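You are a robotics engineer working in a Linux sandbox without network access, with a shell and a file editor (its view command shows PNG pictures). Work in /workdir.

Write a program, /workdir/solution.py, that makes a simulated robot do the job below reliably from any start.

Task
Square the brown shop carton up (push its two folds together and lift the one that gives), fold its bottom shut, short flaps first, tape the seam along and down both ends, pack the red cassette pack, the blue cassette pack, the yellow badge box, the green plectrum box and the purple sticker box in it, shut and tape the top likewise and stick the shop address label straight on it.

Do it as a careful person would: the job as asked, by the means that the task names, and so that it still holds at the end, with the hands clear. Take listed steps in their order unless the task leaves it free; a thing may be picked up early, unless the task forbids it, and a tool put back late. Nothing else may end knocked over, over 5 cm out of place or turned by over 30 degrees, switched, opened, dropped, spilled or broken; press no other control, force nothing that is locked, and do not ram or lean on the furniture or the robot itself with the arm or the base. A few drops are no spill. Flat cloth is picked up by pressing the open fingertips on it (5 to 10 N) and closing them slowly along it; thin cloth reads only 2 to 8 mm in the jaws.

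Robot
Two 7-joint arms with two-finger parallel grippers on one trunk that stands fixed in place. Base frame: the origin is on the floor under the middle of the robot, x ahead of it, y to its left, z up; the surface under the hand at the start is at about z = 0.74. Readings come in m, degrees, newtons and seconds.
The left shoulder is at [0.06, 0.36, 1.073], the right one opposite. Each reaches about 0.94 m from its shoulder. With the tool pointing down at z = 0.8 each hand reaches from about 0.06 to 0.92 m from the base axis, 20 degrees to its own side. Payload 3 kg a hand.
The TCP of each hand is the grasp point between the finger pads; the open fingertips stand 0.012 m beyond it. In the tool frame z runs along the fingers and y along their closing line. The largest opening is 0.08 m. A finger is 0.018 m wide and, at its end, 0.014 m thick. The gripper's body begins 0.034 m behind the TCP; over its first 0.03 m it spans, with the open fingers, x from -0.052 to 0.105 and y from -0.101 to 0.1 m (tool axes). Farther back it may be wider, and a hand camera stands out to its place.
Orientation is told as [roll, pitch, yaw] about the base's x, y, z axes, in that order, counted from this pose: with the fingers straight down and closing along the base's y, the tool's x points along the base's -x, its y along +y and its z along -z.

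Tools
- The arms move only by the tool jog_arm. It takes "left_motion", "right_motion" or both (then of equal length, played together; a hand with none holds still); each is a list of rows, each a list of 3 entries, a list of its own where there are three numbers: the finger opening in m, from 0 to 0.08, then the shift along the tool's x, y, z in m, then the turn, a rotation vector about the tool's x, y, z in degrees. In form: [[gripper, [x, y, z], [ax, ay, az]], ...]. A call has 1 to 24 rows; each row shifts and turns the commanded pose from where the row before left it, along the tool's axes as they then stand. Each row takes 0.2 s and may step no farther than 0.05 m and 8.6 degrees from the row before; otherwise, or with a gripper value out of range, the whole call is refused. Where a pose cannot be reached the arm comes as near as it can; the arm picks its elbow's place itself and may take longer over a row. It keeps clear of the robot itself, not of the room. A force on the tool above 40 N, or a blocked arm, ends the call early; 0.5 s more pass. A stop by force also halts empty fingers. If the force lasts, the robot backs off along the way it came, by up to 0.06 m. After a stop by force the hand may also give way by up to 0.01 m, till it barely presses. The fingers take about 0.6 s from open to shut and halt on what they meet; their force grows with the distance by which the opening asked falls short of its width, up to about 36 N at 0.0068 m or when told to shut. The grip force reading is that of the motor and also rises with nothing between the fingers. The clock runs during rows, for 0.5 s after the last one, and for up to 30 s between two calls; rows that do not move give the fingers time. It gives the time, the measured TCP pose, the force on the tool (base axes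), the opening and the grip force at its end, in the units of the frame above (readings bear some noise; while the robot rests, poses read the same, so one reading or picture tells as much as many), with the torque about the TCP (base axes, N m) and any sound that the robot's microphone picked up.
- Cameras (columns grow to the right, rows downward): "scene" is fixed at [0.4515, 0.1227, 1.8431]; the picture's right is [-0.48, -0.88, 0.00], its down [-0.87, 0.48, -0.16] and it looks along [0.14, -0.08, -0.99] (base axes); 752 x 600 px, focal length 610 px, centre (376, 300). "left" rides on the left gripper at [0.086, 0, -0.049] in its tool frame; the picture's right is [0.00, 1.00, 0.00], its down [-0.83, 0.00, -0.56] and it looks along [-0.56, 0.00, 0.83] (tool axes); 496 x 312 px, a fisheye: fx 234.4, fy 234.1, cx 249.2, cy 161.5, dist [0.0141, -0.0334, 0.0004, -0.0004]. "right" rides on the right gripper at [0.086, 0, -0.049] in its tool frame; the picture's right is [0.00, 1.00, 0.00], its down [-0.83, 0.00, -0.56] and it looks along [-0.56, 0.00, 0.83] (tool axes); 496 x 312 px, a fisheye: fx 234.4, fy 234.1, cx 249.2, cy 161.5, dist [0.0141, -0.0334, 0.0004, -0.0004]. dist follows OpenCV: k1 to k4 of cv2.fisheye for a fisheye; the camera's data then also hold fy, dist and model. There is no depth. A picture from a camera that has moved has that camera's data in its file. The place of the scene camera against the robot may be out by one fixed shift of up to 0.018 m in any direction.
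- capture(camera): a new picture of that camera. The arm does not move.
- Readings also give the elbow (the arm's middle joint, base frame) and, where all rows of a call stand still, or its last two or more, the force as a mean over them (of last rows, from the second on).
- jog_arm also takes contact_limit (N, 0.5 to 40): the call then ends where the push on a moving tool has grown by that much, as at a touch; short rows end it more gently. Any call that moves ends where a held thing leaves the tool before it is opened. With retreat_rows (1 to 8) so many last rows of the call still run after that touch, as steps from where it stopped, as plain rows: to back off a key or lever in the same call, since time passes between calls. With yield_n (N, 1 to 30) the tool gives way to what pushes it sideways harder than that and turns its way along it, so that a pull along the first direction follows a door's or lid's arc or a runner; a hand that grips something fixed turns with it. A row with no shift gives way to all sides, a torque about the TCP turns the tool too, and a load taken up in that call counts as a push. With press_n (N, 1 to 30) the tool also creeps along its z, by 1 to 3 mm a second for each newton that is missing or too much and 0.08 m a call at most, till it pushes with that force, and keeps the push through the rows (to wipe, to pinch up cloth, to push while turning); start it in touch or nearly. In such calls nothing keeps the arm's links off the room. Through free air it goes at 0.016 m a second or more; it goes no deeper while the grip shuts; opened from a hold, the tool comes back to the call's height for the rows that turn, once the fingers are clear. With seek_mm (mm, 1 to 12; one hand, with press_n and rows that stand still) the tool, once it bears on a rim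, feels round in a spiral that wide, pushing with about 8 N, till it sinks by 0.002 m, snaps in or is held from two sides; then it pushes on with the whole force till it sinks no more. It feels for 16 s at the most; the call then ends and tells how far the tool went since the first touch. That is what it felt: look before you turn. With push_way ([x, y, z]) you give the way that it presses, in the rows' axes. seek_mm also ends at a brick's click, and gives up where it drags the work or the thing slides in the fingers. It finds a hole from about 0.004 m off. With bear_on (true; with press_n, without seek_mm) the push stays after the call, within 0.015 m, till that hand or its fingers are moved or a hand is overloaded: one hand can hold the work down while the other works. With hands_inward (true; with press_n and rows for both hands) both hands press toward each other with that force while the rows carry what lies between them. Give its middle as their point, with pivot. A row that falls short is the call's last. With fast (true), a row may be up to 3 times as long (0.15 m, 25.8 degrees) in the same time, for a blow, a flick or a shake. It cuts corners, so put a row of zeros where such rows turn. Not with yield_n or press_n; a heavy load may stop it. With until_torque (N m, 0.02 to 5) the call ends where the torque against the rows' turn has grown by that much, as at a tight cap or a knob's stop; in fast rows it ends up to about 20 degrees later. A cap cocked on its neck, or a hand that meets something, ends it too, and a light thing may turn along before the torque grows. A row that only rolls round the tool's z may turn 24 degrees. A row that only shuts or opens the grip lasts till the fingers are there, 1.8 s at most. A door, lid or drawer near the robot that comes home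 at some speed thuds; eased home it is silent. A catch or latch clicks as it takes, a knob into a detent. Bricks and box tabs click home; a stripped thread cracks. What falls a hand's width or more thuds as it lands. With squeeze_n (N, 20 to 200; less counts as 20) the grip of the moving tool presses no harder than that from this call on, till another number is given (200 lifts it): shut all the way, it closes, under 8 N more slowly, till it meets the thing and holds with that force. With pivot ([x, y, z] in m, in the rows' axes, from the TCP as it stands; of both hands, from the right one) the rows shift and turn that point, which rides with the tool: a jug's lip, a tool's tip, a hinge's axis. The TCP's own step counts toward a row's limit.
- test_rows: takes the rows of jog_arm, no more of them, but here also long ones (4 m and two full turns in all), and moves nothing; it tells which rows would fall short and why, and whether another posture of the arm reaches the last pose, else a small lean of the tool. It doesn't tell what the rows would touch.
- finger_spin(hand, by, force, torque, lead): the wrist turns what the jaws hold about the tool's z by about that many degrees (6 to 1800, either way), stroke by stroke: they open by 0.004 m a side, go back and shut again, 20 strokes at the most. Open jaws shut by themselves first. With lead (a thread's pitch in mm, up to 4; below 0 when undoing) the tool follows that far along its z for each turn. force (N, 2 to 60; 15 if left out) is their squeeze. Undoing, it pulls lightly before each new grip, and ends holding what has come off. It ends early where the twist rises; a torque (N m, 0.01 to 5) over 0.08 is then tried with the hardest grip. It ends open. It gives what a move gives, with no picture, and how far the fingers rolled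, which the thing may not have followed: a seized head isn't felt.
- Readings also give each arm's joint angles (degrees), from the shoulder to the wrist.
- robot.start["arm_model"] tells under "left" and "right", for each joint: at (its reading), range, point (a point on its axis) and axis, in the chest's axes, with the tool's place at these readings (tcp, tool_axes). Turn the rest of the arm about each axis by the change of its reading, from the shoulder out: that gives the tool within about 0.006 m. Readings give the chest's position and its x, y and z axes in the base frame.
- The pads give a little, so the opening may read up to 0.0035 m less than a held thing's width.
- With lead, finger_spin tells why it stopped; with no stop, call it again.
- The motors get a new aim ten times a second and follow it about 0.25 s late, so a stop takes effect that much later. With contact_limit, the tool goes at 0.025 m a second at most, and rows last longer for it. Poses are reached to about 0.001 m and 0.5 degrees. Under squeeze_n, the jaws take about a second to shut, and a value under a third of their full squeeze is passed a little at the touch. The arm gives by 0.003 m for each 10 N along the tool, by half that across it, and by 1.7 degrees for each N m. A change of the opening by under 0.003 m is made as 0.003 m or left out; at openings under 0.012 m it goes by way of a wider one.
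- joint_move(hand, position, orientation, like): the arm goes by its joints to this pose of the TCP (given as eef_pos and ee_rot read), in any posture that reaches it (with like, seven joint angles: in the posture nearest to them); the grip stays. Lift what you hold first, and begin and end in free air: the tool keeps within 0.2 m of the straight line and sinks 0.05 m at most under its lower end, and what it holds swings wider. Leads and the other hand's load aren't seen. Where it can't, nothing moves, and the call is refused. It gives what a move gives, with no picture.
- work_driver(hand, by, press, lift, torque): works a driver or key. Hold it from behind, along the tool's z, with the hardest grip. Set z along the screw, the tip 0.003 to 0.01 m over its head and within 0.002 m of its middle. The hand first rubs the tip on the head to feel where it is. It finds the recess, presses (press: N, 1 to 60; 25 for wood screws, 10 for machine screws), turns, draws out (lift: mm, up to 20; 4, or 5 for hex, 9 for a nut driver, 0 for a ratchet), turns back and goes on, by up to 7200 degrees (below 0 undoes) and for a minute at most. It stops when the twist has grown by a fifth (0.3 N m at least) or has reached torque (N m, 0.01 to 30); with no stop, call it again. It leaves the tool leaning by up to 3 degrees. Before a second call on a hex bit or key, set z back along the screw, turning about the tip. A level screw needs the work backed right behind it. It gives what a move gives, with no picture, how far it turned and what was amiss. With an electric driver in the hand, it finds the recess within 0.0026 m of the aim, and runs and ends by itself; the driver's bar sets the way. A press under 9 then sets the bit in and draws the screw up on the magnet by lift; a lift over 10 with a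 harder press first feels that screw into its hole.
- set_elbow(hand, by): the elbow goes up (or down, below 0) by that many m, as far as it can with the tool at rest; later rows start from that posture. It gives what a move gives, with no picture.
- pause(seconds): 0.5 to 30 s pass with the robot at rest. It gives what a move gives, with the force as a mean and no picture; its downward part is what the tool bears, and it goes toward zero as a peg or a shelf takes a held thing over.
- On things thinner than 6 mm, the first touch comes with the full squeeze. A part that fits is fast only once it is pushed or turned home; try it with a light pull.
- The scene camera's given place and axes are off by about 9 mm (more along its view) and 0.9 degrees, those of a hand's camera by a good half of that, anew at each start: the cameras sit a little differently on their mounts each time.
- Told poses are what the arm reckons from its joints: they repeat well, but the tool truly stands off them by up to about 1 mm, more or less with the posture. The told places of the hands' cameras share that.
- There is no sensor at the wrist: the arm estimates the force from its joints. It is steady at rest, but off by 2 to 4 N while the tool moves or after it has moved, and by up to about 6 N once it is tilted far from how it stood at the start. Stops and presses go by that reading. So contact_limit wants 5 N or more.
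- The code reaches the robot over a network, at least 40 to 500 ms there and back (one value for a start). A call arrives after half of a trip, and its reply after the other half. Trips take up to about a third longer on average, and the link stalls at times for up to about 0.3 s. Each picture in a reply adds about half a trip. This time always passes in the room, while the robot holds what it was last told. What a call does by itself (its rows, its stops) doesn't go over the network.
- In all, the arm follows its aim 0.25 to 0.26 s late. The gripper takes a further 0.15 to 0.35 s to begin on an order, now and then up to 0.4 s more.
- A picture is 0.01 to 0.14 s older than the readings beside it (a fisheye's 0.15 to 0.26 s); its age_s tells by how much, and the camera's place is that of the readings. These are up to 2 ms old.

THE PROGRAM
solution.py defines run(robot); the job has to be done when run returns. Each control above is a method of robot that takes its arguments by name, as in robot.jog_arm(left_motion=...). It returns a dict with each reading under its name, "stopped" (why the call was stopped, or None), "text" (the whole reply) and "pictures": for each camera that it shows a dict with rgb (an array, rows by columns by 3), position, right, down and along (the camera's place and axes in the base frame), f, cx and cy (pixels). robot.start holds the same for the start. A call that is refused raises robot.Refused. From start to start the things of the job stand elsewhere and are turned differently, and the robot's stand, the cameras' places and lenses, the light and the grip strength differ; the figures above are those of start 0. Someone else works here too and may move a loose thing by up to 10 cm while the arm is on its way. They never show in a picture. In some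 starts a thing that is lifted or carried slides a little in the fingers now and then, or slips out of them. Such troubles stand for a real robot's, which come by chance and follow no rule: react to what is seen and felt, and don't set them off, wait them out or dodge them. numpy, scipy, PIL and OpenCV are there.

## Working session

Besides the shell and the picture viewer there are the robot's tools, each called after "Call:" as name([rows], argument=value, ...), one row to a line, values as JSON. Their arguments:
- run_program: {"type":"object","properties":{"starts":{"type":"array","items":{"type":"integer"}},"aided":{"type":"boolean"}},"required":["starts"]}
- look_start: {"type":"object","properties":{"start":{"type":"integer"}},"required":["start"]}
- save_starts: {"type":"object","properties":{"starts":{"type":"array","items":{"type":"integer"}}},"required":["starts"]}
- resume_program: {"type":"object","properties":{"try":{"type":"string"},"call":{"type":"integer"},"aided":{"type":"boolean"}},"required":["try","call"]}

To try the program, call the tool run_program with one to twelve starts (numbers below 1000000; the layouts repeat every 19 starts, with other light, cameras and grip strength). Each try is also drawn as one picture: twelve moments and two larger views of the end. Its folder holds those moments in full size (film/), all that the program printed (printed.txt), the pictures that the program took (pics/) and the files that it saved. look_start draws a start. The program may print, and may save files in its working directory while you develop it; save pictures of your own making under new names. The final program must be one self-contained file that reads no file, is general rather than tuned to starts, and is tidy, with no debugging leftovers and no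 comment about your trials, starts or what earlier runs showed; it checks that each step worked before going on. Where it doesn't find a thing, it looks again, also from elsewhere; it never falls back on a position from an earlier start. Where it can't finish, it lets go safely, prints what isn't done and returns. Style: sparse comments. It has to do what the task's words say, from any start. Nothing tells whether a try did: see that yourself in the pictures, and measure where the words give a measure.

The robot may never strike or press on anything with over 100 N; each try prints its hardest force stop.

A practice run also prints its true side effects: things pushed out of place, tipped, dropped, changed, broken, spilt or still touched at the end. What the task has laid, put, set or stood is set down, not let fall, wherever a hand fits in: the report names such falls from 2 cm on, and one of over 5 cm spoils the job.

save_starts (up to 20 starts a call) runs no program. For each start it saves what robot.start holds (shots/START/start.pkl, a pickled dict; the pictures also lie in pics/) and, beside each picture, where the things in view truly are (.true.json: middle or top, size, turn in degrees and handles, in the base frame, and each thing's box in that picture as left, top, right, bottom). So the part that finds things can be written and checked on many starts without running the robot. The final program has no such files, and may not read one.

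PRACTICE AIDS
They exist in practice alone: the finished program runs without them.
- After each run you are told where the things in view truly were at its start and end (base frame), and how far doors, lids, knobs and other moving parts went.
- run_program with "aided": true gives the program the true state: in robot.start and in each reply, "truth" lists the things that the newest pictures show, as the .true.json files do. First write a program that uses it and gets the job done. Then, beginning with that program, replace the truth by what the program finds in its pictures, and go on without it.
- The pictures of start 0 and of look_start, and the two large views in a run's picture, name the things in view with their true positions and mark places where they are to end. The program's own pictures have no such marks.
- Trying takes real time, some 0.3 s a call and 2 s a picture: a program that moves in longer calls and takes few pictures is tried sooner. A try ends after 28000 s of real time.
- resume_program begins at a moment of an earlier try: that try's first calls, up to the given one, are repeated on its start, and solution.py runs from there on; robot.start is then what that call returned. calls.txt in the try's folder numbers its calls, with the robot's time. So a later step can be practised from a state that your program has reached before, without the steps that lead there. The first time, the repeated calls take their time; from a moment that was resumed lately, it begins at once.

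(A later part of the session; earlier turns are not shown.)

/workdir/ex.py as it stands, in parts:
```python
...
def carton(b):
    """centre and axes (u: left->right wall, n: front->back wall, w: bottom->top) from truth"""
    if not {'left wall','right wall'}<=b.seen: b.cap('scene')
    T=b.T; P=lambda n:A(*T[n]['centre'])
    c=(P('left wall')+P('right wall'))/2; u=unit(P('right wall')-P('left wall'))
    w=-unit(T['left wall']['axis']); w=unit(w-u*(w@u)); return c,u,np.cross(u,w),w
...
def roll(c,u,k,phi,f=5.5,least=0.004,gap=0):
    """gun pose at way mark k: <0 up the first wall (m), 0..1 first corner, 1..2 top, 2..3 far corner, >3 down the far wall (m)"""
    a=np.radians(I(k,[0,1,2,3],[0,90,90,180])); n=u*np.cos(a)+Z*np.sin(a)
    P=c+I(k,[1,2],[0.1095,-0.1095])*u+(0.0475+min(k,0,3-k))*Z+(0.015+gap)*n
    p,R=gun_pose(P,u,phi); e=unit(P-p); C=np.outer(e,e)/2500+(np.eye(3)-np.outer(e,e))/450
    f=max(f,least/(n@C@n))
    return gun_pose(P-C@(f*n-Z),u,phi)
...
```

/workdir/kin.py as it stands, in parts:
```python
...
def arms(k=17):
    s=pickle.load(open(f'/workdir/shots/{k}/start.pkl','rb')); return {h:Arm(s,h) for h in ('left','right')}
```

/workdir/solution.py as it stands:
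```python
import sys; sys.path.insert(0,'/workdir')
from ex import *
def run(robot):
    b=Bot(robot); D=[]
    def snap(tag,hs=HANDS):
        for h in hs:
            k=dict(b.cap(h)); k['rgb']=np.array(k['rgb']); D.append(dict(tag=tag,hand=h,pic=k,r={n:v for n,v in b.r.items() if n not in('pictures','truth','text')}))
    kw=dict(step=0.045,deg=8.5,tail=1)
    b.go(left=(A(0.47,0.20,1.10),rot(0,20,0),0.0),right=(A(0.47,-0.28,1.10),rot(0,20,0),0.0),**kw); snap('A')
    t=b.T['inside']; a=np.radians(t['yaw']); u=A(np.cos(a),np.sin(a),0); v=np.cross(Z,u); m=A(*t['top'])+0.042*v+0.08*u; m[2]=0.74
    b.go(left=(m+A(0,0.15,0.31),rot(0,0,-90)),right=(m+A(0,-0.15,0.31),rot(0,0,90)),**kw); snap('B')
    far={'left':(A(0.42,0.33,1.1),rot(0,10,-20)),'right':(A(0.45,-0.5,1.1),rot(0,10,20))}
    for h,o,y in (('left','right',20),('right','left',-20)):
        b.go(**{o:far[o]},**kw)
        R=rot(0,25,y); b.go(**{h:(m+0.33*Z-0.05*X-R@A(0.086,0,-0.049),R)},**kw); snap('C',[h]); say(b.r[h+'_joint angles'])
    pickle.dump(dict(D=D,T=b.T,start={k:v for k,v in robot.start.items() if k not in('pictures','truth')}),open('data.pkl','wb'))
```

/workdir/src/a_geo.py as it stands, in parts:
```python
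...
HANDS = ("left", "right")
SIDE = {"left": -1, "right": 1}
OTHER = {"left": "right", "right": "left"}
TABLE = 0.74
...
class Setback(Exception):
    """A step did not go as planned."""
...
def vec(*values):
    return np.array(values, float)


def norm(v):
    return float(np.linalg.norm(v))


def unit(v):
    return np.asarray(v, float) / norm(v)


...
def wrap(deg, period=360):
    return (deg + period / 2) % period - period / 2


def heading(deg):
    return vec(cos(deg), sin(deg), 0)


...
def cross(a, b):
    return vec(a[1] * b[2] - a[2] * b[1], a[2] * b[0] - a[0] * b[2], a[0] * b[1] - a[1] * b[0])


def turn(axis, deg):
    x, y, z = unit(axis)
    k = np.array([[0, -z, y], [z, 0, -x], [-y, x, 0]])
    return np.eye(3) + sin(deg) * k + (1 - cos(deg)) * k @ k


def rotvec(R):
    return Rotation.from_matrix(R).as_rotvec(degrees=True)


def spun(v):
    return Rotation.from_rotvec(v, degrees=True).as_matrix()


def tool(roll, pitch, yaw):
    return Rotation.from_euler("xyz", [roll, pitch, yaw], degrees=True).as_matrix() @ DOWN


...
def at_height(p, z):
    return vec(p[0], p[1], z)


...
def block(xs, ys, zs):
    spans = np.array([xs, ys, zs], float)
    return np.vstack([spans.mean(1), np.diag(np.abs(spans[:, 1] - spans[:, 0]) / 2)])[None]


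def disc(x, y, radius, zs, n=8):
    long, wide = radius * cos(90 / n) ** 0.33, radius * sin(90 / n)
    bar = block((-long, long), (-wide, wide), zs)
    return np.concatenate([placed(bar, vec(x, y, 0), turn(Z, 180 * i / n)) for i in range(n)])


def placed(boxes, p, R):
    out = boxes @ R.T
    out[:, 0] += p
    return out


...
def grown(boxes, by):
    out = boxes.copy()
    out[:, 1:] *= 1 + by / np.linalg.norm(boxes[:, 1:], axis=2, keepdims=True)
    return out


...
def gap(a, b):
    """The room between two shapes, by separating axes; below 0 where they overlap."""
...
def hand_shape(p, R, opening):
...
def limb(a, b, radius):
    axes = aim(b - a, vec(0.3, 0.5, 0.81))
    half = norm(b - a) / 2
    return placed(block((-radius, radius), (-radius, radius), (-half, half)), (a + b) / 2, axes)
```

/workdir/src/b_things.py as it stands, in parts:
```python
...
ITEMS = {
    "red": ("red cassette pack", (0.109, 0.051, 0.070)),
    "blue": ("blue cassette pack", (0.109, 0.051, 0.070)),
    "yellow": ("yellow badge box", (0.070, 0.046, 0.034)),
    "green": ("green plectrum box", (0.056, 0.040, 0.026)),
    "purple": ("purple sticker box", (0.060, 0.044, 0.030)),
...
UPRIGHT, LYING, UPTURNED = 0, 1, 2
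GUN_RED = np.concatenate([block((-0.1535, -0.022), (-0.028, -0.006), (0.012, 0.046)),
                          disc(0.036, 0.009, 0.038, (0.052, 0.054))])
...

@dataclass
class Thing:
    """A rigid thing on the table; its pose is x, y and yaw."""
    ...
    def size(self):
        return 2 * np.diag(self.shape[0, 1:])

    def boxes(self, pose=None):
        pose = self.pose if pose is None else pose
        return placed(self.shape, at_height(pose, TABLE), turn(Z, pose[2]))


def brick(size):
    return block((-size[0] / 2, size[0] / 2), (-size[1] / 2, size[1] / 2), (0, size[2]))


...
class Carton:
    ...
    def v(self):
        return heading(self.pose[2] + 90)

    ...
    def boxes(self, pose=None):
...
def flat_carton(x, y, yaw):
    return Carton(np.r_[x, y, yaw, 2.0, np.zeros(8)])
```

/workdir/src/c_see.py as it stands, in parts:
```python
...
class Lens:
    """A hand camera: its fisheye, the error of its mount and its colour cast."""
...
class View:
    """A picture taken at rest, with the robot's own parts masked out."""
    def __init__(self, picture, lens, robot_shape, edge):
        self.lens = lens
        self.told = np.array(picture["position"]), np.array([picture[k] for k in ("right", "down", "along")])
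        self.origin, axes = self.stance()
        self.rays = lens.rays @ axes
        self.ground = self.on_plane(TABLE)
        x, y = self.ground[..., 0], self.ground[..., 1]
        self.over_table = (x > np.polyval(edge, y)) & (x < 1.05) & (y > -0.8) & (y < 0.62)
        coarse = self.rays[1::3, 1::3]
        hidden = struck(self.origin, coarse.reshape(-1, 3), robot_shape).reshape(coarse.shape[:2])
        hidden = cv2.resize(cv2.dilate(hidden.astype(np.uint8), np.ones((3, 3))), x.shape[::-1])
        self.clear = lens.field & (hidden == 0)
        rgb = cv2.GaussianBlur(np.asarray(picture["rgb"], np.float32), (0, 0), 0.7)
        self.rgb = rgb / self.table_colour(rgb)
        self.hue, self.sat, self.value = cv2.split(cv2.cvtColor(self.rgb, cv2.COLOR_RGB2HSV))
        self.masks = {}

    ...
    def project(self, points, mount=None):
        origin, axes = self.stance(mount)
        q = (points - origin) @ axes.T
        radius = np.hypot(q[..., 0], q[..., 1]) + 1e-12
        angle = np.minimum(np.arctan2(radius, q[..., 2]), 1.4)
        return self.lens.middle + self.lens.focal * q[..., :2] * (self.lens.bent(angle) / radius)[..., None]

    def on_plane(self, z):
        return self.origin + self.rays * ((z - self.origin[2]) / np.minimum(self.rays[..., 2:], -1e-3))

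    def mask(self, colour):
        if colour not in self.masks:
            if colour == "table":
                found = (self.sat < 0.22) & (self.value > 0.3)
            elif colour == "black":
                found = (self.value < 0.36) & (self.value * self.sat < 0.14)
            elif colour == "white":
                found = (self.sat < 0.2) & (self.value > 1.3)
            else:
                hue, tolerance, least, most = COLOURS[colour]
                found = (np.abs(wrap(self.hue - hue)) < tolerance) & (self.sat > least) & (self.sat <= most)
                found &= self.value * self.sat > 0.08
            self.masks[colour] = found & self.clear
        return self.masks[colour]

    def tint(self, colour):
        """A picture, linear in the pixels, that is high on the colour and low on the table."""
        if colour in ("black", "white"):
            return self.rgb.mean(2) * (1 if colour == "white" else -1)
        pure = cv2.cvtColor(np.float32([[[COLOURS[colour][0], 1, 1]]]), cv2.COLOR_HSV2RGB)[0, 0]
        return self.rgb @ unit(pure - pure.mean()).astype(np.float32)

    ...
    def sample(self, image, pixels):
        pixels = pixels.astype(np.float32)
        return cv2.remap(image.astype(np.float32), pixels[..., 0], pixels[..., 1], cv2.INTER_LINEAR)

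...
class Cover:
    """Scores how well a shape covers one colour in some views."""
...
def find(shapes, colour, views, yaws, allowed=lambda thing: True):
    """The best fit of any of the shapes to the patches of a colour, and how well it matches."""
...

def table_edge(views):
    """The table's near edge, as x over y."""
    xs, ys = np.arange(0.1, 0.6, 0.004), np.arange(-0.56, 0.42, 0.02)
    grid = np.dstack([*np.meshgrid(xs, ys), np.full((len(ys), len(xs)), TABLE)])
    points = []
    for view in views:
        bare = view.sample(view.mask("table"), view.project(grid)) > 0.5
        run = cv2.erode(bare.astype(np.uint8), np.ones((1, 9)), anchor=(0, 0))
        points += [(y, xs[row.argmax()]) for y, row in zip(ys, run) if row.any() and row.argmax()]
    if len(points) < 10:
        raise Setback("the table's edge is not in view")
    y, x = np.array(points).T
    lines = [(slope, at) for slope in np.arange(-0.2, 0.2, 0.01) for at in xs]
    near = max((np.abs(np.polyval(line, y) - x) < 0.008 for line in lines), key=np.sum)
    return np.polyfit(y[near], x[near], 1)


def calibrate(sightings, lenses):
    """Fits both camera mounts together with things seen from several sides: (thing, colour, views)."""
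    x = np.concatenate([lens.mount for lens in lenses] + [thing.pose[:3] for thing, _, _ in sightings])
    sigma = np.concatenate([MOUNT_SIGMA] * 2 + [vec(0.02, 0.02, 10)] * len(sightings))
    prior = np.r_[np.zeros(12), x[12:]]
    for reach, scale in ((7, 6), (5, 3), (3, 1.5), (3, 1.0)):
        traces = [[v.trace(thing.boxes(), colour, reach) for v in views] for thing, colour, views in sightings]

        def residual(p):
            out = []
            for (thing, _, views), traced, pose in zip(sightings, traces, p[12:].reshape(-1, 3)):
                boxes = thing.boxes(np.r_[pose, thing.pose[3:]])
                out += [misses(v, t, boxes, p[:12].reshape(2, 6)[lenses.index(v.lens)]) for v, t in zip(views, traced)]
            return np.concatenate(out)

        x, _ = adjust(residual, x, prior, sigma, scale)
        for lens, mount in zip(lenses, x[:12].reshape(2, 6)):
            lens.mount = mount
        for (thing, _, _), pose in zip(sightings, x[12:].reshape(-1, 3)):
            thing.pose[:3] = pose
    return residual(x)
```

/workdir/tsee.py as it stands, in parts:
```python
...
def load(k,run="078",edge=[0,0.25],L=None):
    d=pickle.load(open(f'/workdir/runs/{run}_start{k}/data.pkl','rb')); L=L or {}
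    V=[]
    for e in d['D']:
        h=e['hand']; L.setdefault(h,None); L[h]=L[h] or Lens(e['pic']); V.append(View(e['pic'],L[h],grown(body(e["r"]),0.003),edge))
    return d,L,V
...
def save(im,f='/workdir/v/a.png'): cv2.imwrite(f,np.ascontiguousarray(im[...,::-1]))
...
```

View /workdir/v/a.png

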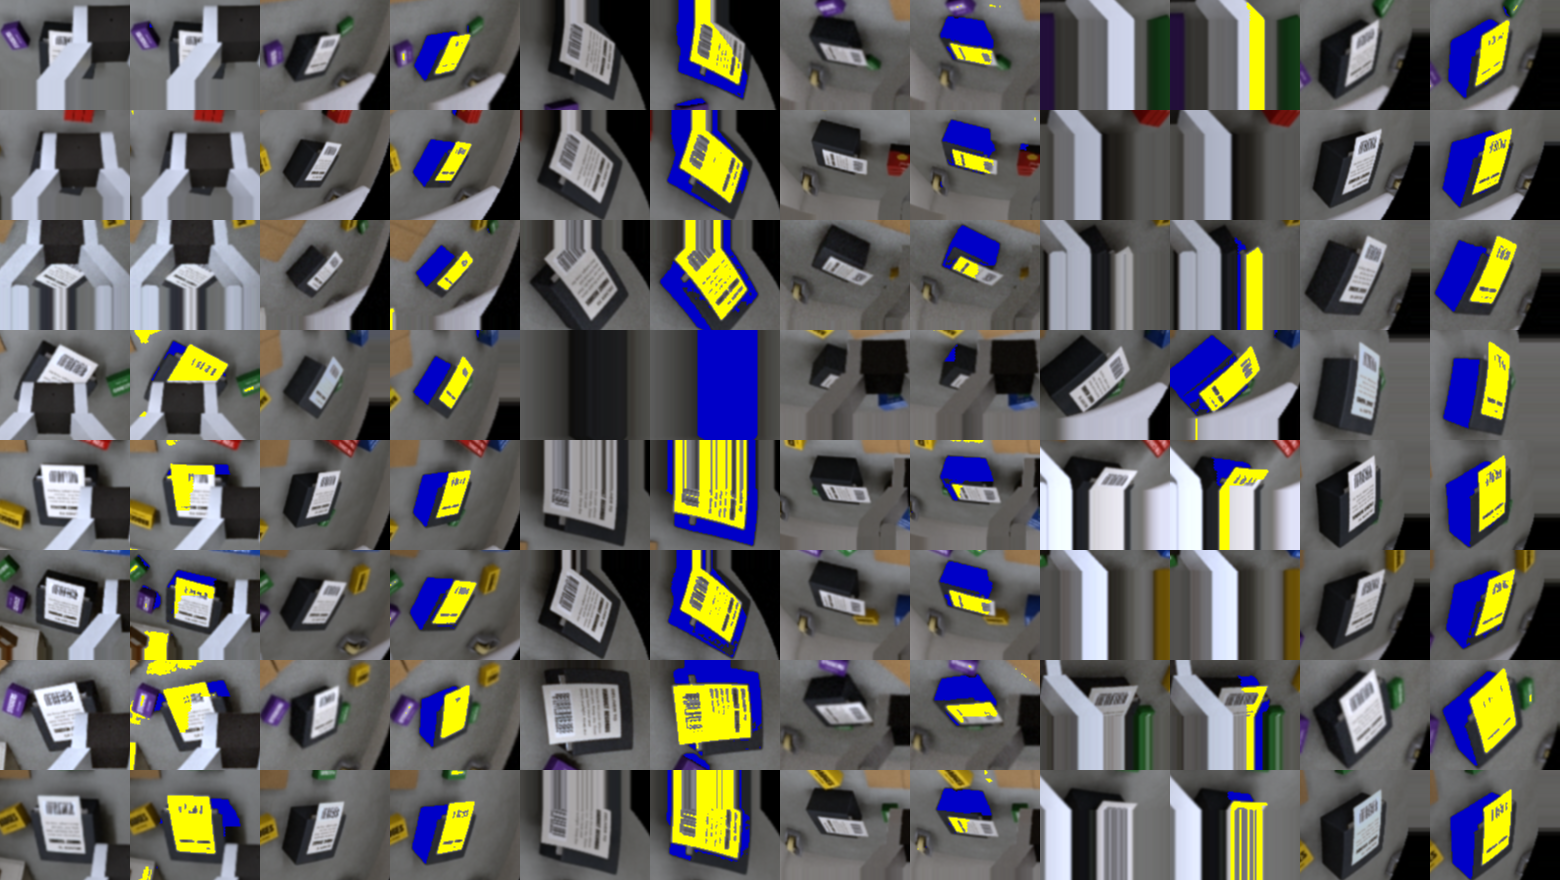

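```bash
cd /workdir/src; cat > d_arm.py <<'E'
from c_see import *
# ---------------------------------------------------------------- moving

# Joint angles that pick a posture: fingers down, fingers down with the camera outside, fingers inward.
POSTURES = {
    "down": {"left": (0, -10, 0, 140, 0, 50, 42), "right": (0, -10, 0, 140, 0, 50, 24)},
    "outside": {"left": (7, 14, 32, 114, -9, 55, -46), "right": (25, -1, -1, 131, 0, 50, -66)},
    "inward": {"left": (-10, -12, 22, 152, 95, 60, 46), "right": (10, -12, -22, 152, 70, 60, 46)},
    "gun": {"right": (20, -42, 3, 164, -146, 37, -34)},
}
HOME = {"left": (vec(0.38, 0.32, 1.12), DOWN), "right": (vec(0.38, -0.42, 1.12), DOWN)}


class Arm:
    """Kinematics of one arm; angles in degrees."""

    def __init__(self, start, hand):
        model = start["arm_model"][hand]
        chest, origin = np.array(start["chest axes"]).T, np.array(start["chest position"])
        self.zero = np.array(model["at"])
        self.low, self.high = np.array(model["range"], float).T
        self.points = np.array(model["point"]) @ chest.T + origin
        self.axes = np.array([unit(a) for a in model["axis"]]) @ chest.T
        self.tcp, self.tool = chest @ model["tcp"] + origin, chest @ np.array(model["tool_axes"]).T

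    def forward(self, q):
        """TCP, tool axes, joint places and joint axes."""
        M, shift, points, axes = np.eye(3), np.zeros(3), np.zeros((7, 3)), np.zeros((7, 3))
        for i, step in enumerate(spun(self.axes * (q - self.zero)[:, None])):
            points[i], axes[i] = M @ self.points[i] + shift, M @ self.axes[i]
            M = M @ step
            shift = points[i] - M @ self.points[i]
        return M @ self.tcp + shift, M @ self.tool, points, axes

    def solve(self, p, R, like, rounds=40):
        """Joint angles for a pose, near `like` and off the limits; None if it is out of reach."""
        q = np.array(like, float)
        middle, half = (self.high + self.low) / 2, (self.high - self.low) / 2
        for i in range(rounds):
            tcp, axes, points, joints = self.forward(q)
            error = np.r_[p - tcp, 0.3 * np.radians(rotvec(R @ axes.T))]
            if norm(error) < 5e-4 and i > rounds / 2:
                return q
            J = np.vstack([np.cross(joints, tcp - points).T, 0.3 * joints.T])
            inverse = J.T @ np.linalg.inv(J @ J.T + 1e-4 * np.eye(6))
            step = np.degrees(inverse @ error)
            if i < rounds / 2:
                step -= (np.eye(7) - inverse @ J) @ (1000 * ((q - middle) / half) ** 7 / half)
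            q = np.clip(q + step * min(1, 23 / (np.abs(step).max() + 1e-9)), self.low, self.high)
        return None

    def follow(self, poses, q):
        """Joint angles along the poses; None if one is out of reach."""
        path = []
        for p, R, *_ in poses:
            q = self.solve(p, R, q, rounds=20)
            if q is None:
                return None
            path.append(q)
        return path

    def slack(self, q):
        return min(np.min(q - self.low), np.min(self.high - q))

    def shape(self, q, opening):
        p, R, points, _ = self.forward(q)
        links = [limb(points[1], points[3], 0.055), limb(points[3], points[5], 0.05), limb(points[5], points[6], 0.05)]
        return np.concatenate([hand_shape(p, R, opening), *links])


class Rig:
    """The robot, with what it was last told and what it last read."""

    def __init__(self, robot):
        self.robot = robot
        self.reading = robot.start
        self.arms = {h: Arm(robot.start, h) for h in HANDS}
        self.lenses = {h: Lens(robot.start["pictures"][h]) for h in HANDS}
        self.told = {h: self.pose(h) for h in HANDS}
        self.opening = {h: 0.08 for h in HANDS}
        self.sounds = []

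    def pose(self, hand):
        return np.array(self.reading[hand + "_eef_pos"]), tool(*self.reading[hand + "_ee_rot"])

    def force(self, hand):
        return np.array(self.reading[hand + "_force"])

    def width(self, hand):
        return self.reading[hand + "_width"]

    def joints(self, hand):
        return np.array(self.reading[hand + "_joint angles"], float)

    def shape(self, hand):
        links = self.arms[hand].shape(self.joints(hand), 0)[-3:]
        return np.concatenate([hand_shape(*self.pose(hand), self.width(hand)), links])

    def call(self, control, **arguments):
        try:
            reply = getattr(self.robot, control)(**arguments)
        except self.robot.Refused as refusal:
            raise Setback(f"{control} was refused: {refusal}") from refusal
        if "left_eef_pos" in reply:
            self.reading = {k: reply[k] for k in reply if k.startswith(HANDS)}
        self.sounds += [line for line in reply["text"].splitlines() if "heard" in line]
        return reply

    def heard(self, sound):
        return any(sound in line for line in self.sounds)

    def pause(self, seconds):
        self.call("pause", seconds=seconds)

    def picture(self, hand):
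        """A picture and the shape of what of the robot may stand in it."""
        picture = self.call("capture", camera=hand)["pictures"][hand]
        own = hand_shape(*self.pose(hand), self.width(hand))[[0, 4, 5, 6, 7]]
        return dict(picture), self.lenses[hand], grown(np.concatenate([own, self.shape(OTHER[hand])]), 0.003)

    def go(self, step=0.04, deg=8, dwell=0, left=None, right=None, **options):
        """Straight moves through waypoints (position, axes[, opening]), in rows of the given size.

        With a contact_limit it tells whether the tool touched something; any other stop is a setback.
        """
        ways = {h: [w] if isinstance(w, tuple) else w for h, w in zip(HANDS, (left, right)) if w is not None}
        paths = {h: [(*self.told[h], self.opening[h])] for h in ways}
        for waypoints in zip(*ways.values()):
            legs = [(path, *path[-1], w) for path, w in zip(paths.values(), waypoints)]
            count = max(max(norm(w[0] - p) / step, norm(rotvec(R.T @ w[1])) / deg) for _, p, R, _, w in legs)
            count = max(1, int(np.ceil(count - 0.02)))
            for path, p, R, opening, w in legs:
                twist, opening = rotvec(R.T @ w[1]), w[2] if len(w) > 2 else opening
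                path += [(p + (w[0] - p) * t, R @ spun(twist * t), opening) for t in np.arange(1, count + 1) / count]
        paths = {h: path + path[-1:] * dwell for h, path in paths.items()}
        total = len(next(iter(paths.values()))) - 1
        for chunk in np.array_split(np.arange(1, total + 1), -(-total // 24)):
            motions = {}
            for h, path in paths.items():
                motions[h + "_motion"] = [
                    [float(opening), (R0.T @ (p - p0)).tolist(), rotvec(R0.T @ R).tolist()]
                    for (p0, R0, _), (p, R, opening) in zip(path[chunk[0] - 1:], path[chunk[0]:chunk[-1] + 1])]
                self.told[h], self.opening[h] = path[chunk[-1]][:2], path[chunk[-1]][2]
            stopped = self.call("jog_arm", **motions, **options)["stopped"]
            short = [h for h in paths if self.astray(h)]
            for h in paths if stopped else short:
                self.told[h] = self.pose(h)
            if stopped and "contact_limit" in options and "left the" not in stopped:
                return True
            if stopped or short:
                raise Setback(stopped or f"the {short[0]} hand fell short")
        return False

    def astray(self, hand):
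        (p, R), (aim_p, aim_R) = self.pose(hand), self.told[hand]
        return norm(p - aim_p) > 0.006 + 0.0007 * norm(self.force(hand)) or norm(rotvec(R.T @ aim_R)) > 8

    def move(self, hand, waypoints, **options):
        return self.go(**{hand: waypoints}, **options)

    def both(self, poses, **options):
        """Moves both hands through a list of functions' results {hand: waypoint}."""
        return self.go(**{h: [pose[h] for pose in poses] for h in HANDS}, **options)

    def shift(self, hand, by, **options):
        p, R = self.told[hand]
        return self.move(hand, (p + by, R), **options)

    def fingers(self, hand, opening, **options):
        self.move(hand, (*self.told[hand], opening), dwell=5, **options)

    def route(self, hand, goal, obstacles, load):
        """A way in joint space that keeps off the obstacles, as short legs."""
        arm, start = self.arms[hand], self.joints(hand)
        obstacles = np.concatenate([obstacles, self.shape(OTHER[hand])])

        def raised(q, by):
            p, R = arm.forward(q)[:2]
            return arm.solve(p + by * Z, R, q)

        def room(q):
            carried = placed(load, *arm.forward(q)[:2])
            return gap(np.concatenate([arm.shape(q, self.opening[hand]), carried]), obstacles)

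        home = arm.solve(*HOME[hand], POSTURES["down"][hand])
        wanted = min(0.04, room(start) - 0.005, room(goal) - 0.005)
        best, best_room = None, -np.inf
        for by, via in itertools.product((0, 0.08, 0.16), ([], [home])):
            stops = [start, *([raised(start, by)] if by else []), *via, *([raised(goal, by)] if by else []), goal]
            stops = [q for q in stops if q is not None]
            way = [a + (b - a) * t for a, b in zip(stops, stops[1:])
                   for t in np.linspace(0, 1, 4 * int(np.abs(b - a).max() / 50 + 1) + 1)[1:]]
            least = min(room(q) for q in way)
            if least > best_room:
                best, best_room = way[3::4], least
            if least > wanted:
                break
        if best_room < min(0, wanted):
            raise Setback(f"no free way for the {hand} arm")
        return best

    def travel(self, hand, pose, like, obstacles, load=np.zeros((0, 4, 3))):
        """Goes by the joints to a pose in free air, in the posture nearest to `like`."""
        arm = self.arms[hand]
        goal = arm.solve(*pose[:2], POSTURES[like][hand] if isinstance(like, str) else like)
        if goal is None:
            raise Setback(f"out of the {hand} arm's reach")
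        way = self.route(hand, goal, obstacles, load)
        for q in way:
            p, R = pose[:2] if q is way[-1] else arm.forward(q)[:2]
            angles = Rotation.from_matrix(R @ DOWN).as_euler("xyz", degrees=True)
            reply = self.call("joint_move", hand=hand, position=p.tolist(), orientation=angles.tolist(), like=q.tolist())
            self.told[hand] = self.pose(hand) if reply["stopped"] else (p, R)
            if reply["stopped"]:
                raise Setback(reply["stopped"])
E
cd /workdir; grep -h "heard" -r runs/07[3-4]*/log.txt | head -3 | cut -c1-250; grep -h STOP -r runs/*/log.txt | cut -c1-100 | sed 's/[0-9.]\+/N/g' | sort | uniq -c | sort -rn | head; tail -3 runs/078_start19/calls.txt | cut -c1-200; head -3 runs/078_start19/calls.txt | cut -c1-200
```

```text
touch roller s117.9 h-0.0 v-0.9 [ 0.2 -6.4 -3.7] [-0.93, -0.75, 0.62] 0.0227 L [-3.8  2.6 17.6] heard: rip
wall roller s116.7 h48.4 v0.3 [ 1.4 -3.8 -2.8] [-0.6, -0.42, 0.38] 0.0227 L [-4.   2.8 18.3] heard: rip
corner roller s99.6 h61.9 v0.9 [ 0.8 -0.4  3.1] [-0.19, -0.83, 0.29] 0.0221 L [-3.4  1.8 17.4] heard: rip
     15    STOP stopped in row N (right hand): the force on the tool changed by as much as was asked; the co
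     12    STOP stopped in row N (right hand): the force on the tool passed its limit at N N (the readings 
      6    STOP stopped in row N (left hand): the force on the tool passed its limit at N N (the readings a
      2    STOP stopped in row N (right hand): the force on the tool passed its limit at N N (the readings
      1    STOP stopped in row N (right hand): the held thing left the tool; the commanded pose is now the 
      1    STOP stopped in row N (left hand): the arm was blocked (forearm on something outside); the comman
10 16.1 s jog_arm
11 19.0 s jog_arm
12 19.2 s capture
1 1.9 s jog_arm
2 2.1 s capture
3 2.4 s capture
```

```bash
cd /workdir; cat > /tmp/m2.py <<'E'
import sys; sys.path.insert(0,'/workdir')
from tsee import *
rows=[]
for k in range(19,27):
    d,L,V=load(k); xs=np.arange(.85,.2,-.004); ys=np.arange(1.0,-1.1,-.004)
    G=np.dstack([np.tile(xs[:,None],(1,len(ys))),np.tile(ys,(len(xs),1)),np.full((len(xs),len(ys)),.74)])
    im=np.where((G[...,1]>0)[...,None],V[0].sample(V[0].rgb,V[0].project(G)),V[1].sample(V[1].rgb,V[1].project(G)))
    im=np.clip(im*130,0,255).astype(np.uint8)
    for y in np.arange(-1,1,.1): im[:6,int((1-y)/.004)-1]=255
    im[:14,250]=255
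    rows.append(im)
save(np.vstack([np.hstack(rows[i:i+2]) for i in range(0,8,2)]))
E
python3 /tmp/m2.py
```

```text
(no output)
```

View /workdir/v/a.png

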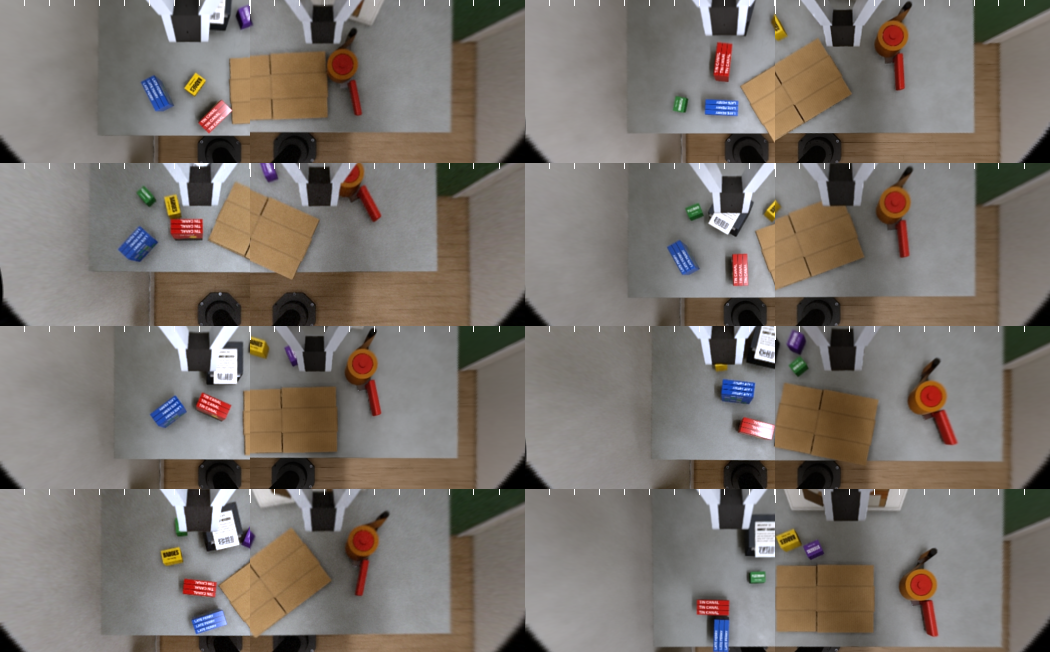

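```bash
cd /workdir/src; python3 - <<'E'
s=open('c_see.py').read()
a=s.index("def table_edge("); b=s.index("def calibrate(")
s=s[:a]+'''def table_edge(views):
    """The x of the table's near edge."""
    xs, ys = np.arange(0.1, 0.6, 0.004), np.arange(-0.56, 0.42, 0.02)
    grid = np.dstack([*np.meshgrid(xs, ys), np.full((len(ys), len(xs)), TABLE)])
    starts = []
    for view in views:
        bare = view.sample(view.mask("table"), view.project(grid)) > 0.5
        run = cv2.erode(bare.astype(np.uint8), np.ones((1, 9)), anchor=(0, 0))
        starts += [xs[row.argmax()] for row in run if row.argmax()]
    if len(starts) < 10:
        raise Setback("the table's edge is not in view")
    return max(starts, key=lambda x: (np.abs(np.array(starts) - x) < 0.007).sum())


def wall_line(view, edge):
    """The y at which the floor meets the wall on the left."""
    floor = (np.abs(view.hue - 30) < 14) & (view.sat > 0.24) & view.clear & (view.ground[..., 0] < edge - 0.02)
    floor = cv2.morphologyEx(floor.astype(np.uint8), cv2.MORPH_OPEN, np.ones((5, 5))) > 0
    ys = view.on_plane(0.0)[floor][:, 1]
    return float(np.clip(np.percentile(ys, 99.5), 0.55, 0.8)) if len(ys) > 100 else 0.55


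'''+s[b:]
s=s.replace("(x > np.polyval(edge, y)) & (x < 1.05) & (y > -0.8) & (y < 0.62)","(x > edge + 0.01) & (x < 1.1) & (y > -0.74) & (y < 0.62)")
s=s.replace("(self.value < 0.36) & (self.value * self.sat < 0.14)","(self.value < 0.5) & (self.value * self.sat < 0.14)")
s=s.replace('''        if colour in ("black", "white"):
            return self.rgb.mean(2) * (1 if colour == "white" else -1)''','''        if colour == "white":
            return self.rgb.mean(2)''')
s=s.replace('''        if colour == "black":
            return self.mask("table") & ~self.mask("white") & ~self.mask("black")
''','')
s=s.replace('''            elif colour == "white":
                found = (self.sat < 0.2) & (self.value > 1.3)
''','''            elif colour == "white":
                found = ((self.sat < 0.2) & (self.value > 1.3)).astype(np.uint8)
                found = cv2.morphologyEx(found, cv2.MORPH_CLOSE, np.ones((5, 5))) > 0
''')
open('c_see.py','w').write(s)
s=open('b_things.py').read()
a=s.index("GUN_RED ="); b=s.index("@dataclass\nclass Thing")
s=s[:a]+'''# The tape gun lies on its side: x runs from the handle to the roller, the origin is under the roll.
GUN_RED = np.concatenate([block((-0.1895, -0.058), (-0.037, -0.015), (0.012, 0.046)),
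                          disc(0, 0, 0.038, (0.052, 0.054))])
GUN_BODY = np.concatenate([block((-0.19, -0.056), (-0.039, -0.013), (0, 0.047)),
                           block((-0.056, 0.056), (-0.056, 0.056), (0, 0.058)),
                           block((0.044, 0.118), (-0.072, -0.024), (0, 0.058))])
GUN_GRIP = vec(-0.07, -0.026, 0.029)
GUN_ROLLER = vec(0.1055, -0.0595, 0.026)
# The label sticks out of its feeder toward -x.
LABEL = block((-0.057, 0.057), (-0.038, 0.038), (0.0747, 0.0753))
FEEDER = block((-0.033, 0.085), (-0.06, 0.06), (0, 0.075))


'''+s[b:]
open('b_things.py','w').write(s)
E
cat > e_world.py <<'E'
from d_arm import *
# ---------------------------------------------------------------- finding the things

# Where the hands look over the table from: x, y, pitch.
LOOKOUTS = {
    "left": [(0.47, 0.2, 20), (0.6, 0.24, 5), (0.58, 0.36, 20), (0.62, 0.04, 15), (0.4, 0.3, 25)],
    "right": [(0.47, -0.28, 20), (0.6, -0.24, 5), (0.58, -0.5, 20), (0.62, -0.12, 15), (0.4, -0.45, 25)],
}
GRID = np.dstack([*np.meshgrid(np.arange(0.15, 1.0, 0.01), np.arange(-0.75, 0.65, 0.01)), np.full((140, 85), TABLE)])


class World:
    """What the robot knows of the table, and the looks that keep it up to date."""

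    def __init__(self, robot):
        self.rig = Rig(robot)
        self.edge, self.wall = 0.2, 0.55
        self.carton = self.gun = self.label = None
        self.items = {}
        self.bare = np.zeros(GRID.shape[:2], bool)

    def view(self, hand):
        return View(*self.rig.picture(hand), self.edge)

    def fixtures(self):
        shapes = [block((self.edge, 1.2), (-1, 1), (0, TABLE)), block((-1, 1.5), (self.wall - 0.02, 1), (0, 2))]
        if self.label:
            shapes.append(replace(self.label, shape=np.concatenate([FEEDER, LABEL])).boxes())
        return np.concatenate(shapes)

    def obstacles(self, *without):
        things = {"carton": self.carton, "gun": self.gun and replace(self.gun, shape=GUN_BODY), **self.items}
        return np.concatenate([self.fixtures(), *(t.boxes() for name, t in things.items() if t and name not in without)])

    def travel(self, hand, pose, like, **options):
        self.rig.travel(hand, pose, like, self.obstacles(), **options)

    def home(self, *hands):
        for hand in hands:
            if norm(self.rig.told[hand][0] - HOME[hand][0]) > 0.01:
                self.travel(hand, HOME[hand], "down")

    def find_flat_carton(self, views):
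        sheet, match = find([block((-0.19, 0.19), (-0.129, 0.129), (0, 0.009))], "card", views, range(-170, 0, 20))
        if match > 0.7:
            yaw = wrap(sheet.pose[2] + 90, 180) - 90
            return flat_carton(*(sheet.foot - 0.08 * heading(yaw))[:2], yaw)

    def find_gun(self, views):
        def has_roll(gun):
            ring = gun.foot + np.array([0.047 * heading(a) for a in range(0, 360, 10)])[None] + 0.053 * Z
            return max(v.sample(v.mask("card"), v.project(ring)).mean() for v in views) > 0.5

        gun, match = find([GUN_RED], "red", views, range(-180, 180, 20), has_roll)
        return gun if match > 0.5 else None

    def find_item(self, colour, views):
        a, b, c = ITEMS[colour][1]
        gun = self.gun.boxes() if self.gun and colour == "red" else []
        shapes = [brick(size) for size in ((a, b, c), (a, c, b), (max(b, c), min(b, c), a))]
        item, match = find(shapes, colour, views, range(0, 180, 22), lambda t: gap(t.boxes(), gun) > 0)
        return item if match > 0.5 else None

    def find_label(self, views):
        def dark_share(label):
            rim = [(x, y, 0.075) for x in np.linspace(-0.02, 0.075, 8) for y in (-0.05, 0.05)]
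            rim += [(0.072, y, 0.075) for y in np.linspace(-0.05, 0.05, 16)]
            points = (label.foot + np.array(rim) @ turn(Z, label.pose[2]).T)[None]
            dark, seen = np.sum([[v.sample(m, v.project(points)).sum() for m in (v.mask("black"), v.clear)] for v in views], 0)
            return dark / max(seen, 16)

        def fed(label):
            return max(label, replace(label, pose=label.pose + (0, 0, 180)), key=dark_share)

        label, match = find([LABEL], "white", views, range(-90, 90, 22), lambda t: dark_share(fed(t)) > 0.35)
        return fed(label) if match > 0.4 else None

    def lookout(self, hand, index):
        x, y, pitch = LOOKOUTS[hand][index]
        return vec(x, y, 1.1), tool(0, pitch, 0), 0.08

    def search(self, finder, hands=HANDS):
        """Looks from one lookout after another until the finder finds its thing."""
        for index, hand in itertools.product(range(len(LOOKOUTS["left"])), hands):
            self.home(OTHER[hand])
            self.travel(hand, self.lookout(hand, index), "down")
            self.rig.fingers(hand, 0.08)
            thing = finder([self.view(hand)])
            if thing:
                return thing
        raise Setback("a thing is nowhere in view")

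    def over_flat_carton(self):
        """Pictures from above both folds, with the hands turned camera outward."""
        middle = at_height(self.carton.centre + 0.08 * self.carton.u, 1.05)
        middle[1] = np.clip(middle[1], -0.3, 0.1)
        self.rig.go(dwell=1, **{h: (middle - 0.15 * SIDE[h] * Y, tool(0, 0, 90 * SIDE[h]), 0.06) for h in HANDS})
        return [self.rig.picture(h) for h in HANDS]

    def survey(self):
        """Finds everything, and how the hand cameras really sit on their mounts."""
        rig, pictures = self.rig, []
        for index in (0, 1):
            rig.go(dwell=1, **{h: self.lookout(h, index) for h in HANDS})
            pictures += [rig.picture(h) for h in HANDS]
        self.edge = table_edge([View(*p, 0.4) for p in pictures[:2]])
        views = [View(*p, self.edge) for p in pictures]
        self.wall = wall_line(views[0], self.edge)
        self.carton = self.find_flat_carton(views) or self.search(self.find_flat_carton)
        pictures += self.over_flat_carton()
        self.calibrate(pictures)
        views = [View(*p, self.edge) for p in pictures]
        self.gun = self.find_gun(views) or self.search(self.find_gun, HANDS[::-1])
        self.label = self.find_label(views) or self.search(self.find_label)
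        for colour in ITEMS:
            self.items[colour] = self.find_item(colour, views) or self.search(lambda v: self.find_item(colour, v))
        self.note_bare(views)

    def calibrate(self, pictures):
        """Fits the mounts to the flat carton, which may have been moved since the earlier pictures."""
        views = [View(*p, self.edge) for p in pictures]
        self.carton = self.find_flat_carton(views[-2:]) or self.carton
        shape = self.carton.boxes()
        agreeing = [v for v in views if Cover([v], shape, "card", 0.03).match(shape) > 0.8]
        if len(agreeing) < 4:
            raise Setback("the views of the carton do not agree")
        calibrate([(self.carton, "card", agreeing)], list(self.rig.lenses.values()))

    def note_bare(self, views):
        for view in views:
            plain = view.mask("table") & ~view.mask("white") & ~view.mask("black")
            plain = cv2.erode(plain.astype(np.uint8), np.ones((3, 3)))
            self.bare |= view.sample(plain, view.project(GRID)) > 0.9
        self.bare &= (GRID[..., 0] > self.edge) & (GRID[..., 1] < self.wall - 0.12)
E
cat > /workdir/build.py <<'E'
"""python3 build.py            -> final solution.py
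   python3 build.py dev FILE   -> solution.py = all sources + dev.py + FILE"""
import sys,glob,re
src=''
for f in sorted(glob.glob('/workdir/src/[a-z]_*.py')):
    src+=re.sub(r'^from [a-z]_\w+ import \*\n','\n\n',open(f).read())
if len(sys.argv)>1:
    src+='\n'+open('/workdir/dev.py').read()+'\n'+(open(sys.argv[2]).read() if len(sys.argv)>2 else '')
compile(src,'solution.py','exec'); open('/workdir/solution.py','w').write(src); print(src.count('\n'),'lines')
E
cat > /workdir/dev.py <<'E'
import pickle, traceback, time as _time, os, sys
np.set_printoptions(linewidth=220,suppress=True,precision=3)
def say(*a):
    with open('log.txt','a') as f: print(*a,file=f)
class Spy:
    """counts calls, keeps truth and pictures"""
    def __init__(s,robot):
        s._r=robot; s.start=robot.start; s.Refused=robot.Refused; s.n=0; s.T={}; s.seen=set(); s.t=0; s.note(robot.start); s.last=robot.start; s.pics=[]
    def note(s,r):
        s.seen=set(); s.t=r.get('time',s.t)
        for t in r.get('truth',[]):
            n=t['name'].replace('brown shop carton ','').replace('brown shop ',''); s.T[n]=t; s.seen.add(n)
    def __getattr__(s,name):
        if name.startswith('_'): raise AttributeError(name)
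        def f(**k):
            try: r=getattr(s._r,name)(**k)
            except s.Refused as e: say('   REFUSED',name,str(e)[:200]); raise
            s.n+=1; s.note(r); s.last=r
            if r.get('stopped'): say('   STOP',s.n,r['stopped'][:120])
            return r
        return f
SPY=None
def tv(n,k='centre'): return np.array(SPY.T[n][k],float)
def err(th,n,per=180,off=vec(0,0,0),dy=0):
    if not th or n not in SPY.T: return f'{n}:-'
    t=SPY.T[n]; d=(th.foot+turn(Z,th.pose[2])@off-tv(n))*1000
    return f"{n.split()[0]}:{d[0]:.0f},{d[1]:.0f},{wrap(th.pose[2]-t.get('yaw',0)-dy,per):.0f}"+('' if n in SPY.seen else '?')
def dumpjob(job,name):
    r=job.rig.robot; job.rig.robot=None
    try: pickle.dump(dict(job=job.__dict__,n=SPY.n+getattr(SPY,'n0',0),T=SPY.T),open(f'{name}.pkl','wb'))
    finally: job.rig.robot=r
_pic=Rig.picture
def _picture(self,hand):
    p=_pic(self,hand); k={a:(np.array(b) if a=='rgb' else b) for a,b in p[0].items()}
    pickle.dump(dict(pic=k,hand=hand,body=p[2],mount=p[1].mount,grey=p[1].grey,T={n:SPY.T[n] for n in SPY.seen}),open(f'p{SPY.n:04d}.pkl','wb')); return p
Rig.picture=_picture
E
cat > /workdir/x_survey.py <<'E'
def run(robot):
    global SPY
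    SPY=Spy(robot); w=World(SPY)
    try: w.survey()
    except Exception: say(traceback.format_exc()[-600:])
    say('edge',round(w.edge,3),'wall',round(w.wall,3),'calls',SPY.n,err(w.gun,'red tape gun',360,vec(-.036,-.009,0)),err(w.label,'shop address label',360,dy=90),*[err(w.items.get(c),ITEMS[c][0]) for c in ITEMS],[c for c in w.items if abs(w.items[c].size-ITEMS[c][1]).max()>1e-6])
    pickle.dump(dict(edge=w.edge,wall=w.wall,carton=w.carton and w.carton.pose,gun=w.gun and w.gun.pose,label=w.label and w.label.pose,items={c:t.pose for c,t in w.items.items()},bare=w.bare,T=SPY.T,start={k:v for k,v in robot.start.items() if k not in('pictures','truth')}),open('world.pkl','wb'))
E
cd /workdir; python3 build.py dev x_survey.py
```

```text
998 lines
```

Call:
run_program(starts=[27,29], aided=true)

```text
start 27: the program ran to its end; ended at 8 s after 9 calls; force stops 0; side effects: none; picture: runs/079_start27/film.png
truly, at the start (base frame, m): brown shop carton middle [0.677, -0.096, 0.742], turned -115.0 degrees; red cassette pack middle [0.537, 0.164, 0.775], turned 116.0 degrees; brown shop carton inside top [0.639, -0.079, 0.823], turned -115.0 degrees; blue cassette pack middle [0.815, 0.207, 0.775], turned 82.0 degrees; yellow badge box middle [0.622, 0.319, 0.757], turned 122.0 degrees; green plectrum box middle [0.636, 0.094, 0.753], turned 37.0 degrees; purple sticker box middle [0.751, -0.381, 0.755], turned 89.0 degrees; shop address label middle [0.842, 0.069, 0.815], turned -99.0 degrees; brown shop carton back wall middle [0.611, -0.242, 0.751], turned to 178.0 degrees (shut 90.0, open 0.0); brown shop carton back bottom flap middle [0.53, -0.205, 0.751], turned to 0.0 degrees (shut 90.0, open 0.0); brown shop carton right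 wall middle [0.598, -0.269, 0.745], turned to 2.0 degrees (shut 90.0, open 0.0); brown shop carton right bottom flap middle [0.521, -0.234, 0.745], turned to -0.0 degrees (shut 90.0, open 0.0); brown shop carton back top flap middle [0.692, -0.279, 0.751], turned to 0.0 degrees (shut 90.0, open 0.0); brown shop carton right top flap middle [0.676, -0.304, 0.745], turned to -0.0 degrees (shut 90.0, open 0.0); brown shop carton front bottom flap middle [0.596, -0.059, 0.742], turned to 0.0 degrees (shut 90.0, open 0.0); brown shop carton left wall middle [0.69, -0.069, 0.748], turned to 2.0 degrees (shut 90.0, open 0.0)
truly, at the end (base frame, m): red cassette pack middle [0.537, 0.164, 0.775], turned 116.0 degrees; brown shop carton inside top [0.639, -0.079, 0.823], turned -115.0 degrees; blue cassette pack middle [0.815, 0.207, 0.775], turned 82.0 degrees; yellow badge box middle [0.622, 0.319, 0.757], turned 122.0 degrees; green plectrum box middle [0.636, 0.094, 0.753], turned 37.0 degrees; purple sticker box middle [0.751, -0.381, 0.755], turned 89.0 degrees; shop address label middle [0.842, 0.069, 0.815], turned -99.0 degrees; brown shop carton left bottom flap middle [0.612, -0.034, 0.748], turned to 0.0 degrees (shut 90.0, open 0.0); brown shop carton back top flap middle [0.692, -0.279, 0.751], turned to 0.0 degrees (shut 90.0, open 0.0); brown shop carton right top flap middle [0.676, -0.304, 0.745], turned to -0.0 degrees (shut 90.0, open 0.0); brown shop carton left wall middle [0.69, -0.069, 0.748], turned to 2.0 degrees (shut 90.0, open 0.0); brown shop carton back wall middle [0.611, -0.242, 0.751], turned to 178.0 degrees (shut 90.0, open 0.0); brown shop carton right wall middle [0.598, -0.269, 0.745], turned to 2.0 degrees (shut 90.0, open 0.0);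 brown shop carton front bottom flap middle [0.596, -0.059, 0.742], turned to 0.0 degrees (shut 90.0, open 0.0); brown shop carton left top flap middle [0.767, -0.104, 0.748], turned to 0.0 degrees (shut 90.0, open 0.0); brown shop carton back bottom flap middle [0.53, -0.205, 0.751], turned to 0.0 degrees (shut 90.0, open 0.0)
truly, parts that move: brown shop carton back wall turns from 90 (shut) to 0 (open) degrees: 178 at the start, 178 to 178 on the way, 178 at the end; brown shop carton back bottom flap turns from 90 (shut) to 0 (open) degrees: 0 at the start, 0 to 0 on the way, 0 at the end; brown shop carton right wall turns from 90 (shut) to 0 (open) degrees: 2 at the start, 2 to 2 on the way, 2 at the end; brown shop carton right bottom flap turns from 90 (shut) to 0 (open) degrees: -0 at the start, -0 to -0 on the way, -0 at the end; brown shop carton back top flap turns from 90 (shut) to 0 (open) degrees: 0 at the start, 0 to 0 on the way, 0 at the end; brown shop carton right top flap turns from 90 (shut) to 0 (open) degrees: -0 at the start, -0 to -0 on the way, -0 at the end; brown shop carton front bottom flap turns from 90 (shut) to 0 (open) degrees: 0 at the start, 0 to 0 on the way, 0 at the end; brown shop carton left wall turns from 90 (shut) to 0 (open) degrees: 2 at the start, 2 to 2 on the way, 2 at the end

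start 29: the program ran to its end; ended at 84 s after 53 calls; force stops 0; side effects: none; picture: runs/079_start29/film.png
truly, at the start (base frame, m): red cassette pack middle [0.441, 0.107, 0.775], turned 178.0 degrees; brown shop carton inside top [0.379, -0.05, 0.823], turned -89.0 degrees; blue cassette pack middle [0.452, 0.195, 0.775], turned 171.0 degrees; yellow badge box middle [0.68, -0.119, 0.757], turned 119.0 degrees; green plectrum box middle [0.67, 0.158, 0.753], turned 60.0 degrees; purple sticker box middle [0.663, -0.307, 0.755], turned -150.0 degrees; shop address label middle [0.691, 0.005, 0.815], turned -92.0 degrees; brown shop carton back top flap middle [0.512, -0.208, 0.751], turned to 0.0 degrees (shut 90.0, open 0.0); brown shop carton right top flap middle [0.509, -0.238, 0.745], turned to -0.0 degrees (shut 90.0, open 0.0); brown shop carton back wall middle [0.423, -0.209, 0.751], turned to 178.0 degrees (shut 90.0, open 0.0); brown shop carton right wall middle [0.424, -0.24, 0.745], turned to 2.0 degrees (shut 90.0, open 0.0); brown shop carton left top flap middle [0.505, -0.018, 0.748], turned to 0.0 degrees (shut 90.0, open 0.0); brown shop carton left wall middle [0.42, -0.019, 0.748], turned to 2.0 degrees (shut 90.0, open 0.0); brown shop carton front top flap middle [0.51, -0.048, 0.742], turned to 0.0 degrees (shut 90.0, open 0.0); brown shop carton back bottom flap middle [0.334, -0.211, 0.751], turned to 0.0 degrees (shut 90.0, open 0.0); brown shop carton right bottom flap middle [0.339, -0.241, 0.745], turned to -0.0 degrees (shut 90.0, open 0.0)
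truly, at the end (base frame, m): red cassette pack middle [0.441, 0.107, 0.775], turned 178.0 degrees; brown shop carton inside top [0.379, -0.05, 0.823], turned -89.0 degrees; blue cassette pack middle [0.452, 0.195, 0.775], turned 171.0 degrees; yellow badge box middle [0.68, -0.119, 0.757], turned 119.0 degrees; green plectrum box middle [0.67, 0.158, 0.753], turned 60.0 degrees; purple sticker box middle [0.663, -0.307, 0.755], turned -150.0 degrees; shop address label middle [0.691, 0.005, 0.815], turned -92.0 degrees; red tape gun middle [0.563, -0.526, 0.769], turned 25.0 degrees; brown shop carton right wall middle [0.424, -0.24, 0.745], turned to 2.0 degrees (shut 90.0, open 0.0); brown shop carton right bottom flap middle [0.339, -0.241, 0.745], turned to -0.0 degrees (shut 90.0, open 0.0); brown shop carton back wall middle [0.423, -0.209, 0.751], turned to 178.0 degrees (shut 90.0, open 0.0); brown shop carton right top flap middle [0.509, -0.238, 0.745], turned to -0.0 degrees (shut 90.0, open 0.0); brown shop carton back bottom flap middle [0.334, -0.211, 0.751], turned to 0.0 degrees (shut 90.0, open 0.0); brown shop carton back top flap middle [0.512, -0.208, 0.751], turned to 0.0 degrees (shut 90.0, open 0.0)
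truly, parts that move: brown shop carton back top flap turns from 90 (shut) to 0 (open) degrees: 0 at the start, 0 to 0 on the way, 0 at the end; brown shop carton right top flap turns from 90 (shut) to 0 (open) degrees: -0 at the start, -0 to -0 on the way, -0 at the end; brown shop carton back wall turns from 90 (shut) to 0 (open) degrees: 178 at the start, 178 to 178 on the way, 178 at the end; brown shop carton right wall turns from 90 (shut) to 0 (open) degrees: 2 at the start, 2 to 2 on the way, 2 at the end; brown shop carton left top flap turns from 90 (shut) to 0 (open) degrees: 0 at the start, 0 to 0 on the way, 0 at the end; brown shop carton left wall turns from 90 (shut) to 0 (open) degrees: 2 at the start, 2 to 2 on the way, 2 at the end; brown shop carton front top flap turns from 90 (shut) to 0 (open) degrees: 0 at the start, 0 to 0 on the way, 0 at the end; brown shop carton back bottom flap turns from 90 (shut) to 0 (open) degrees: 0 at the start, 0 to 0 on the way, 0 at the end
```

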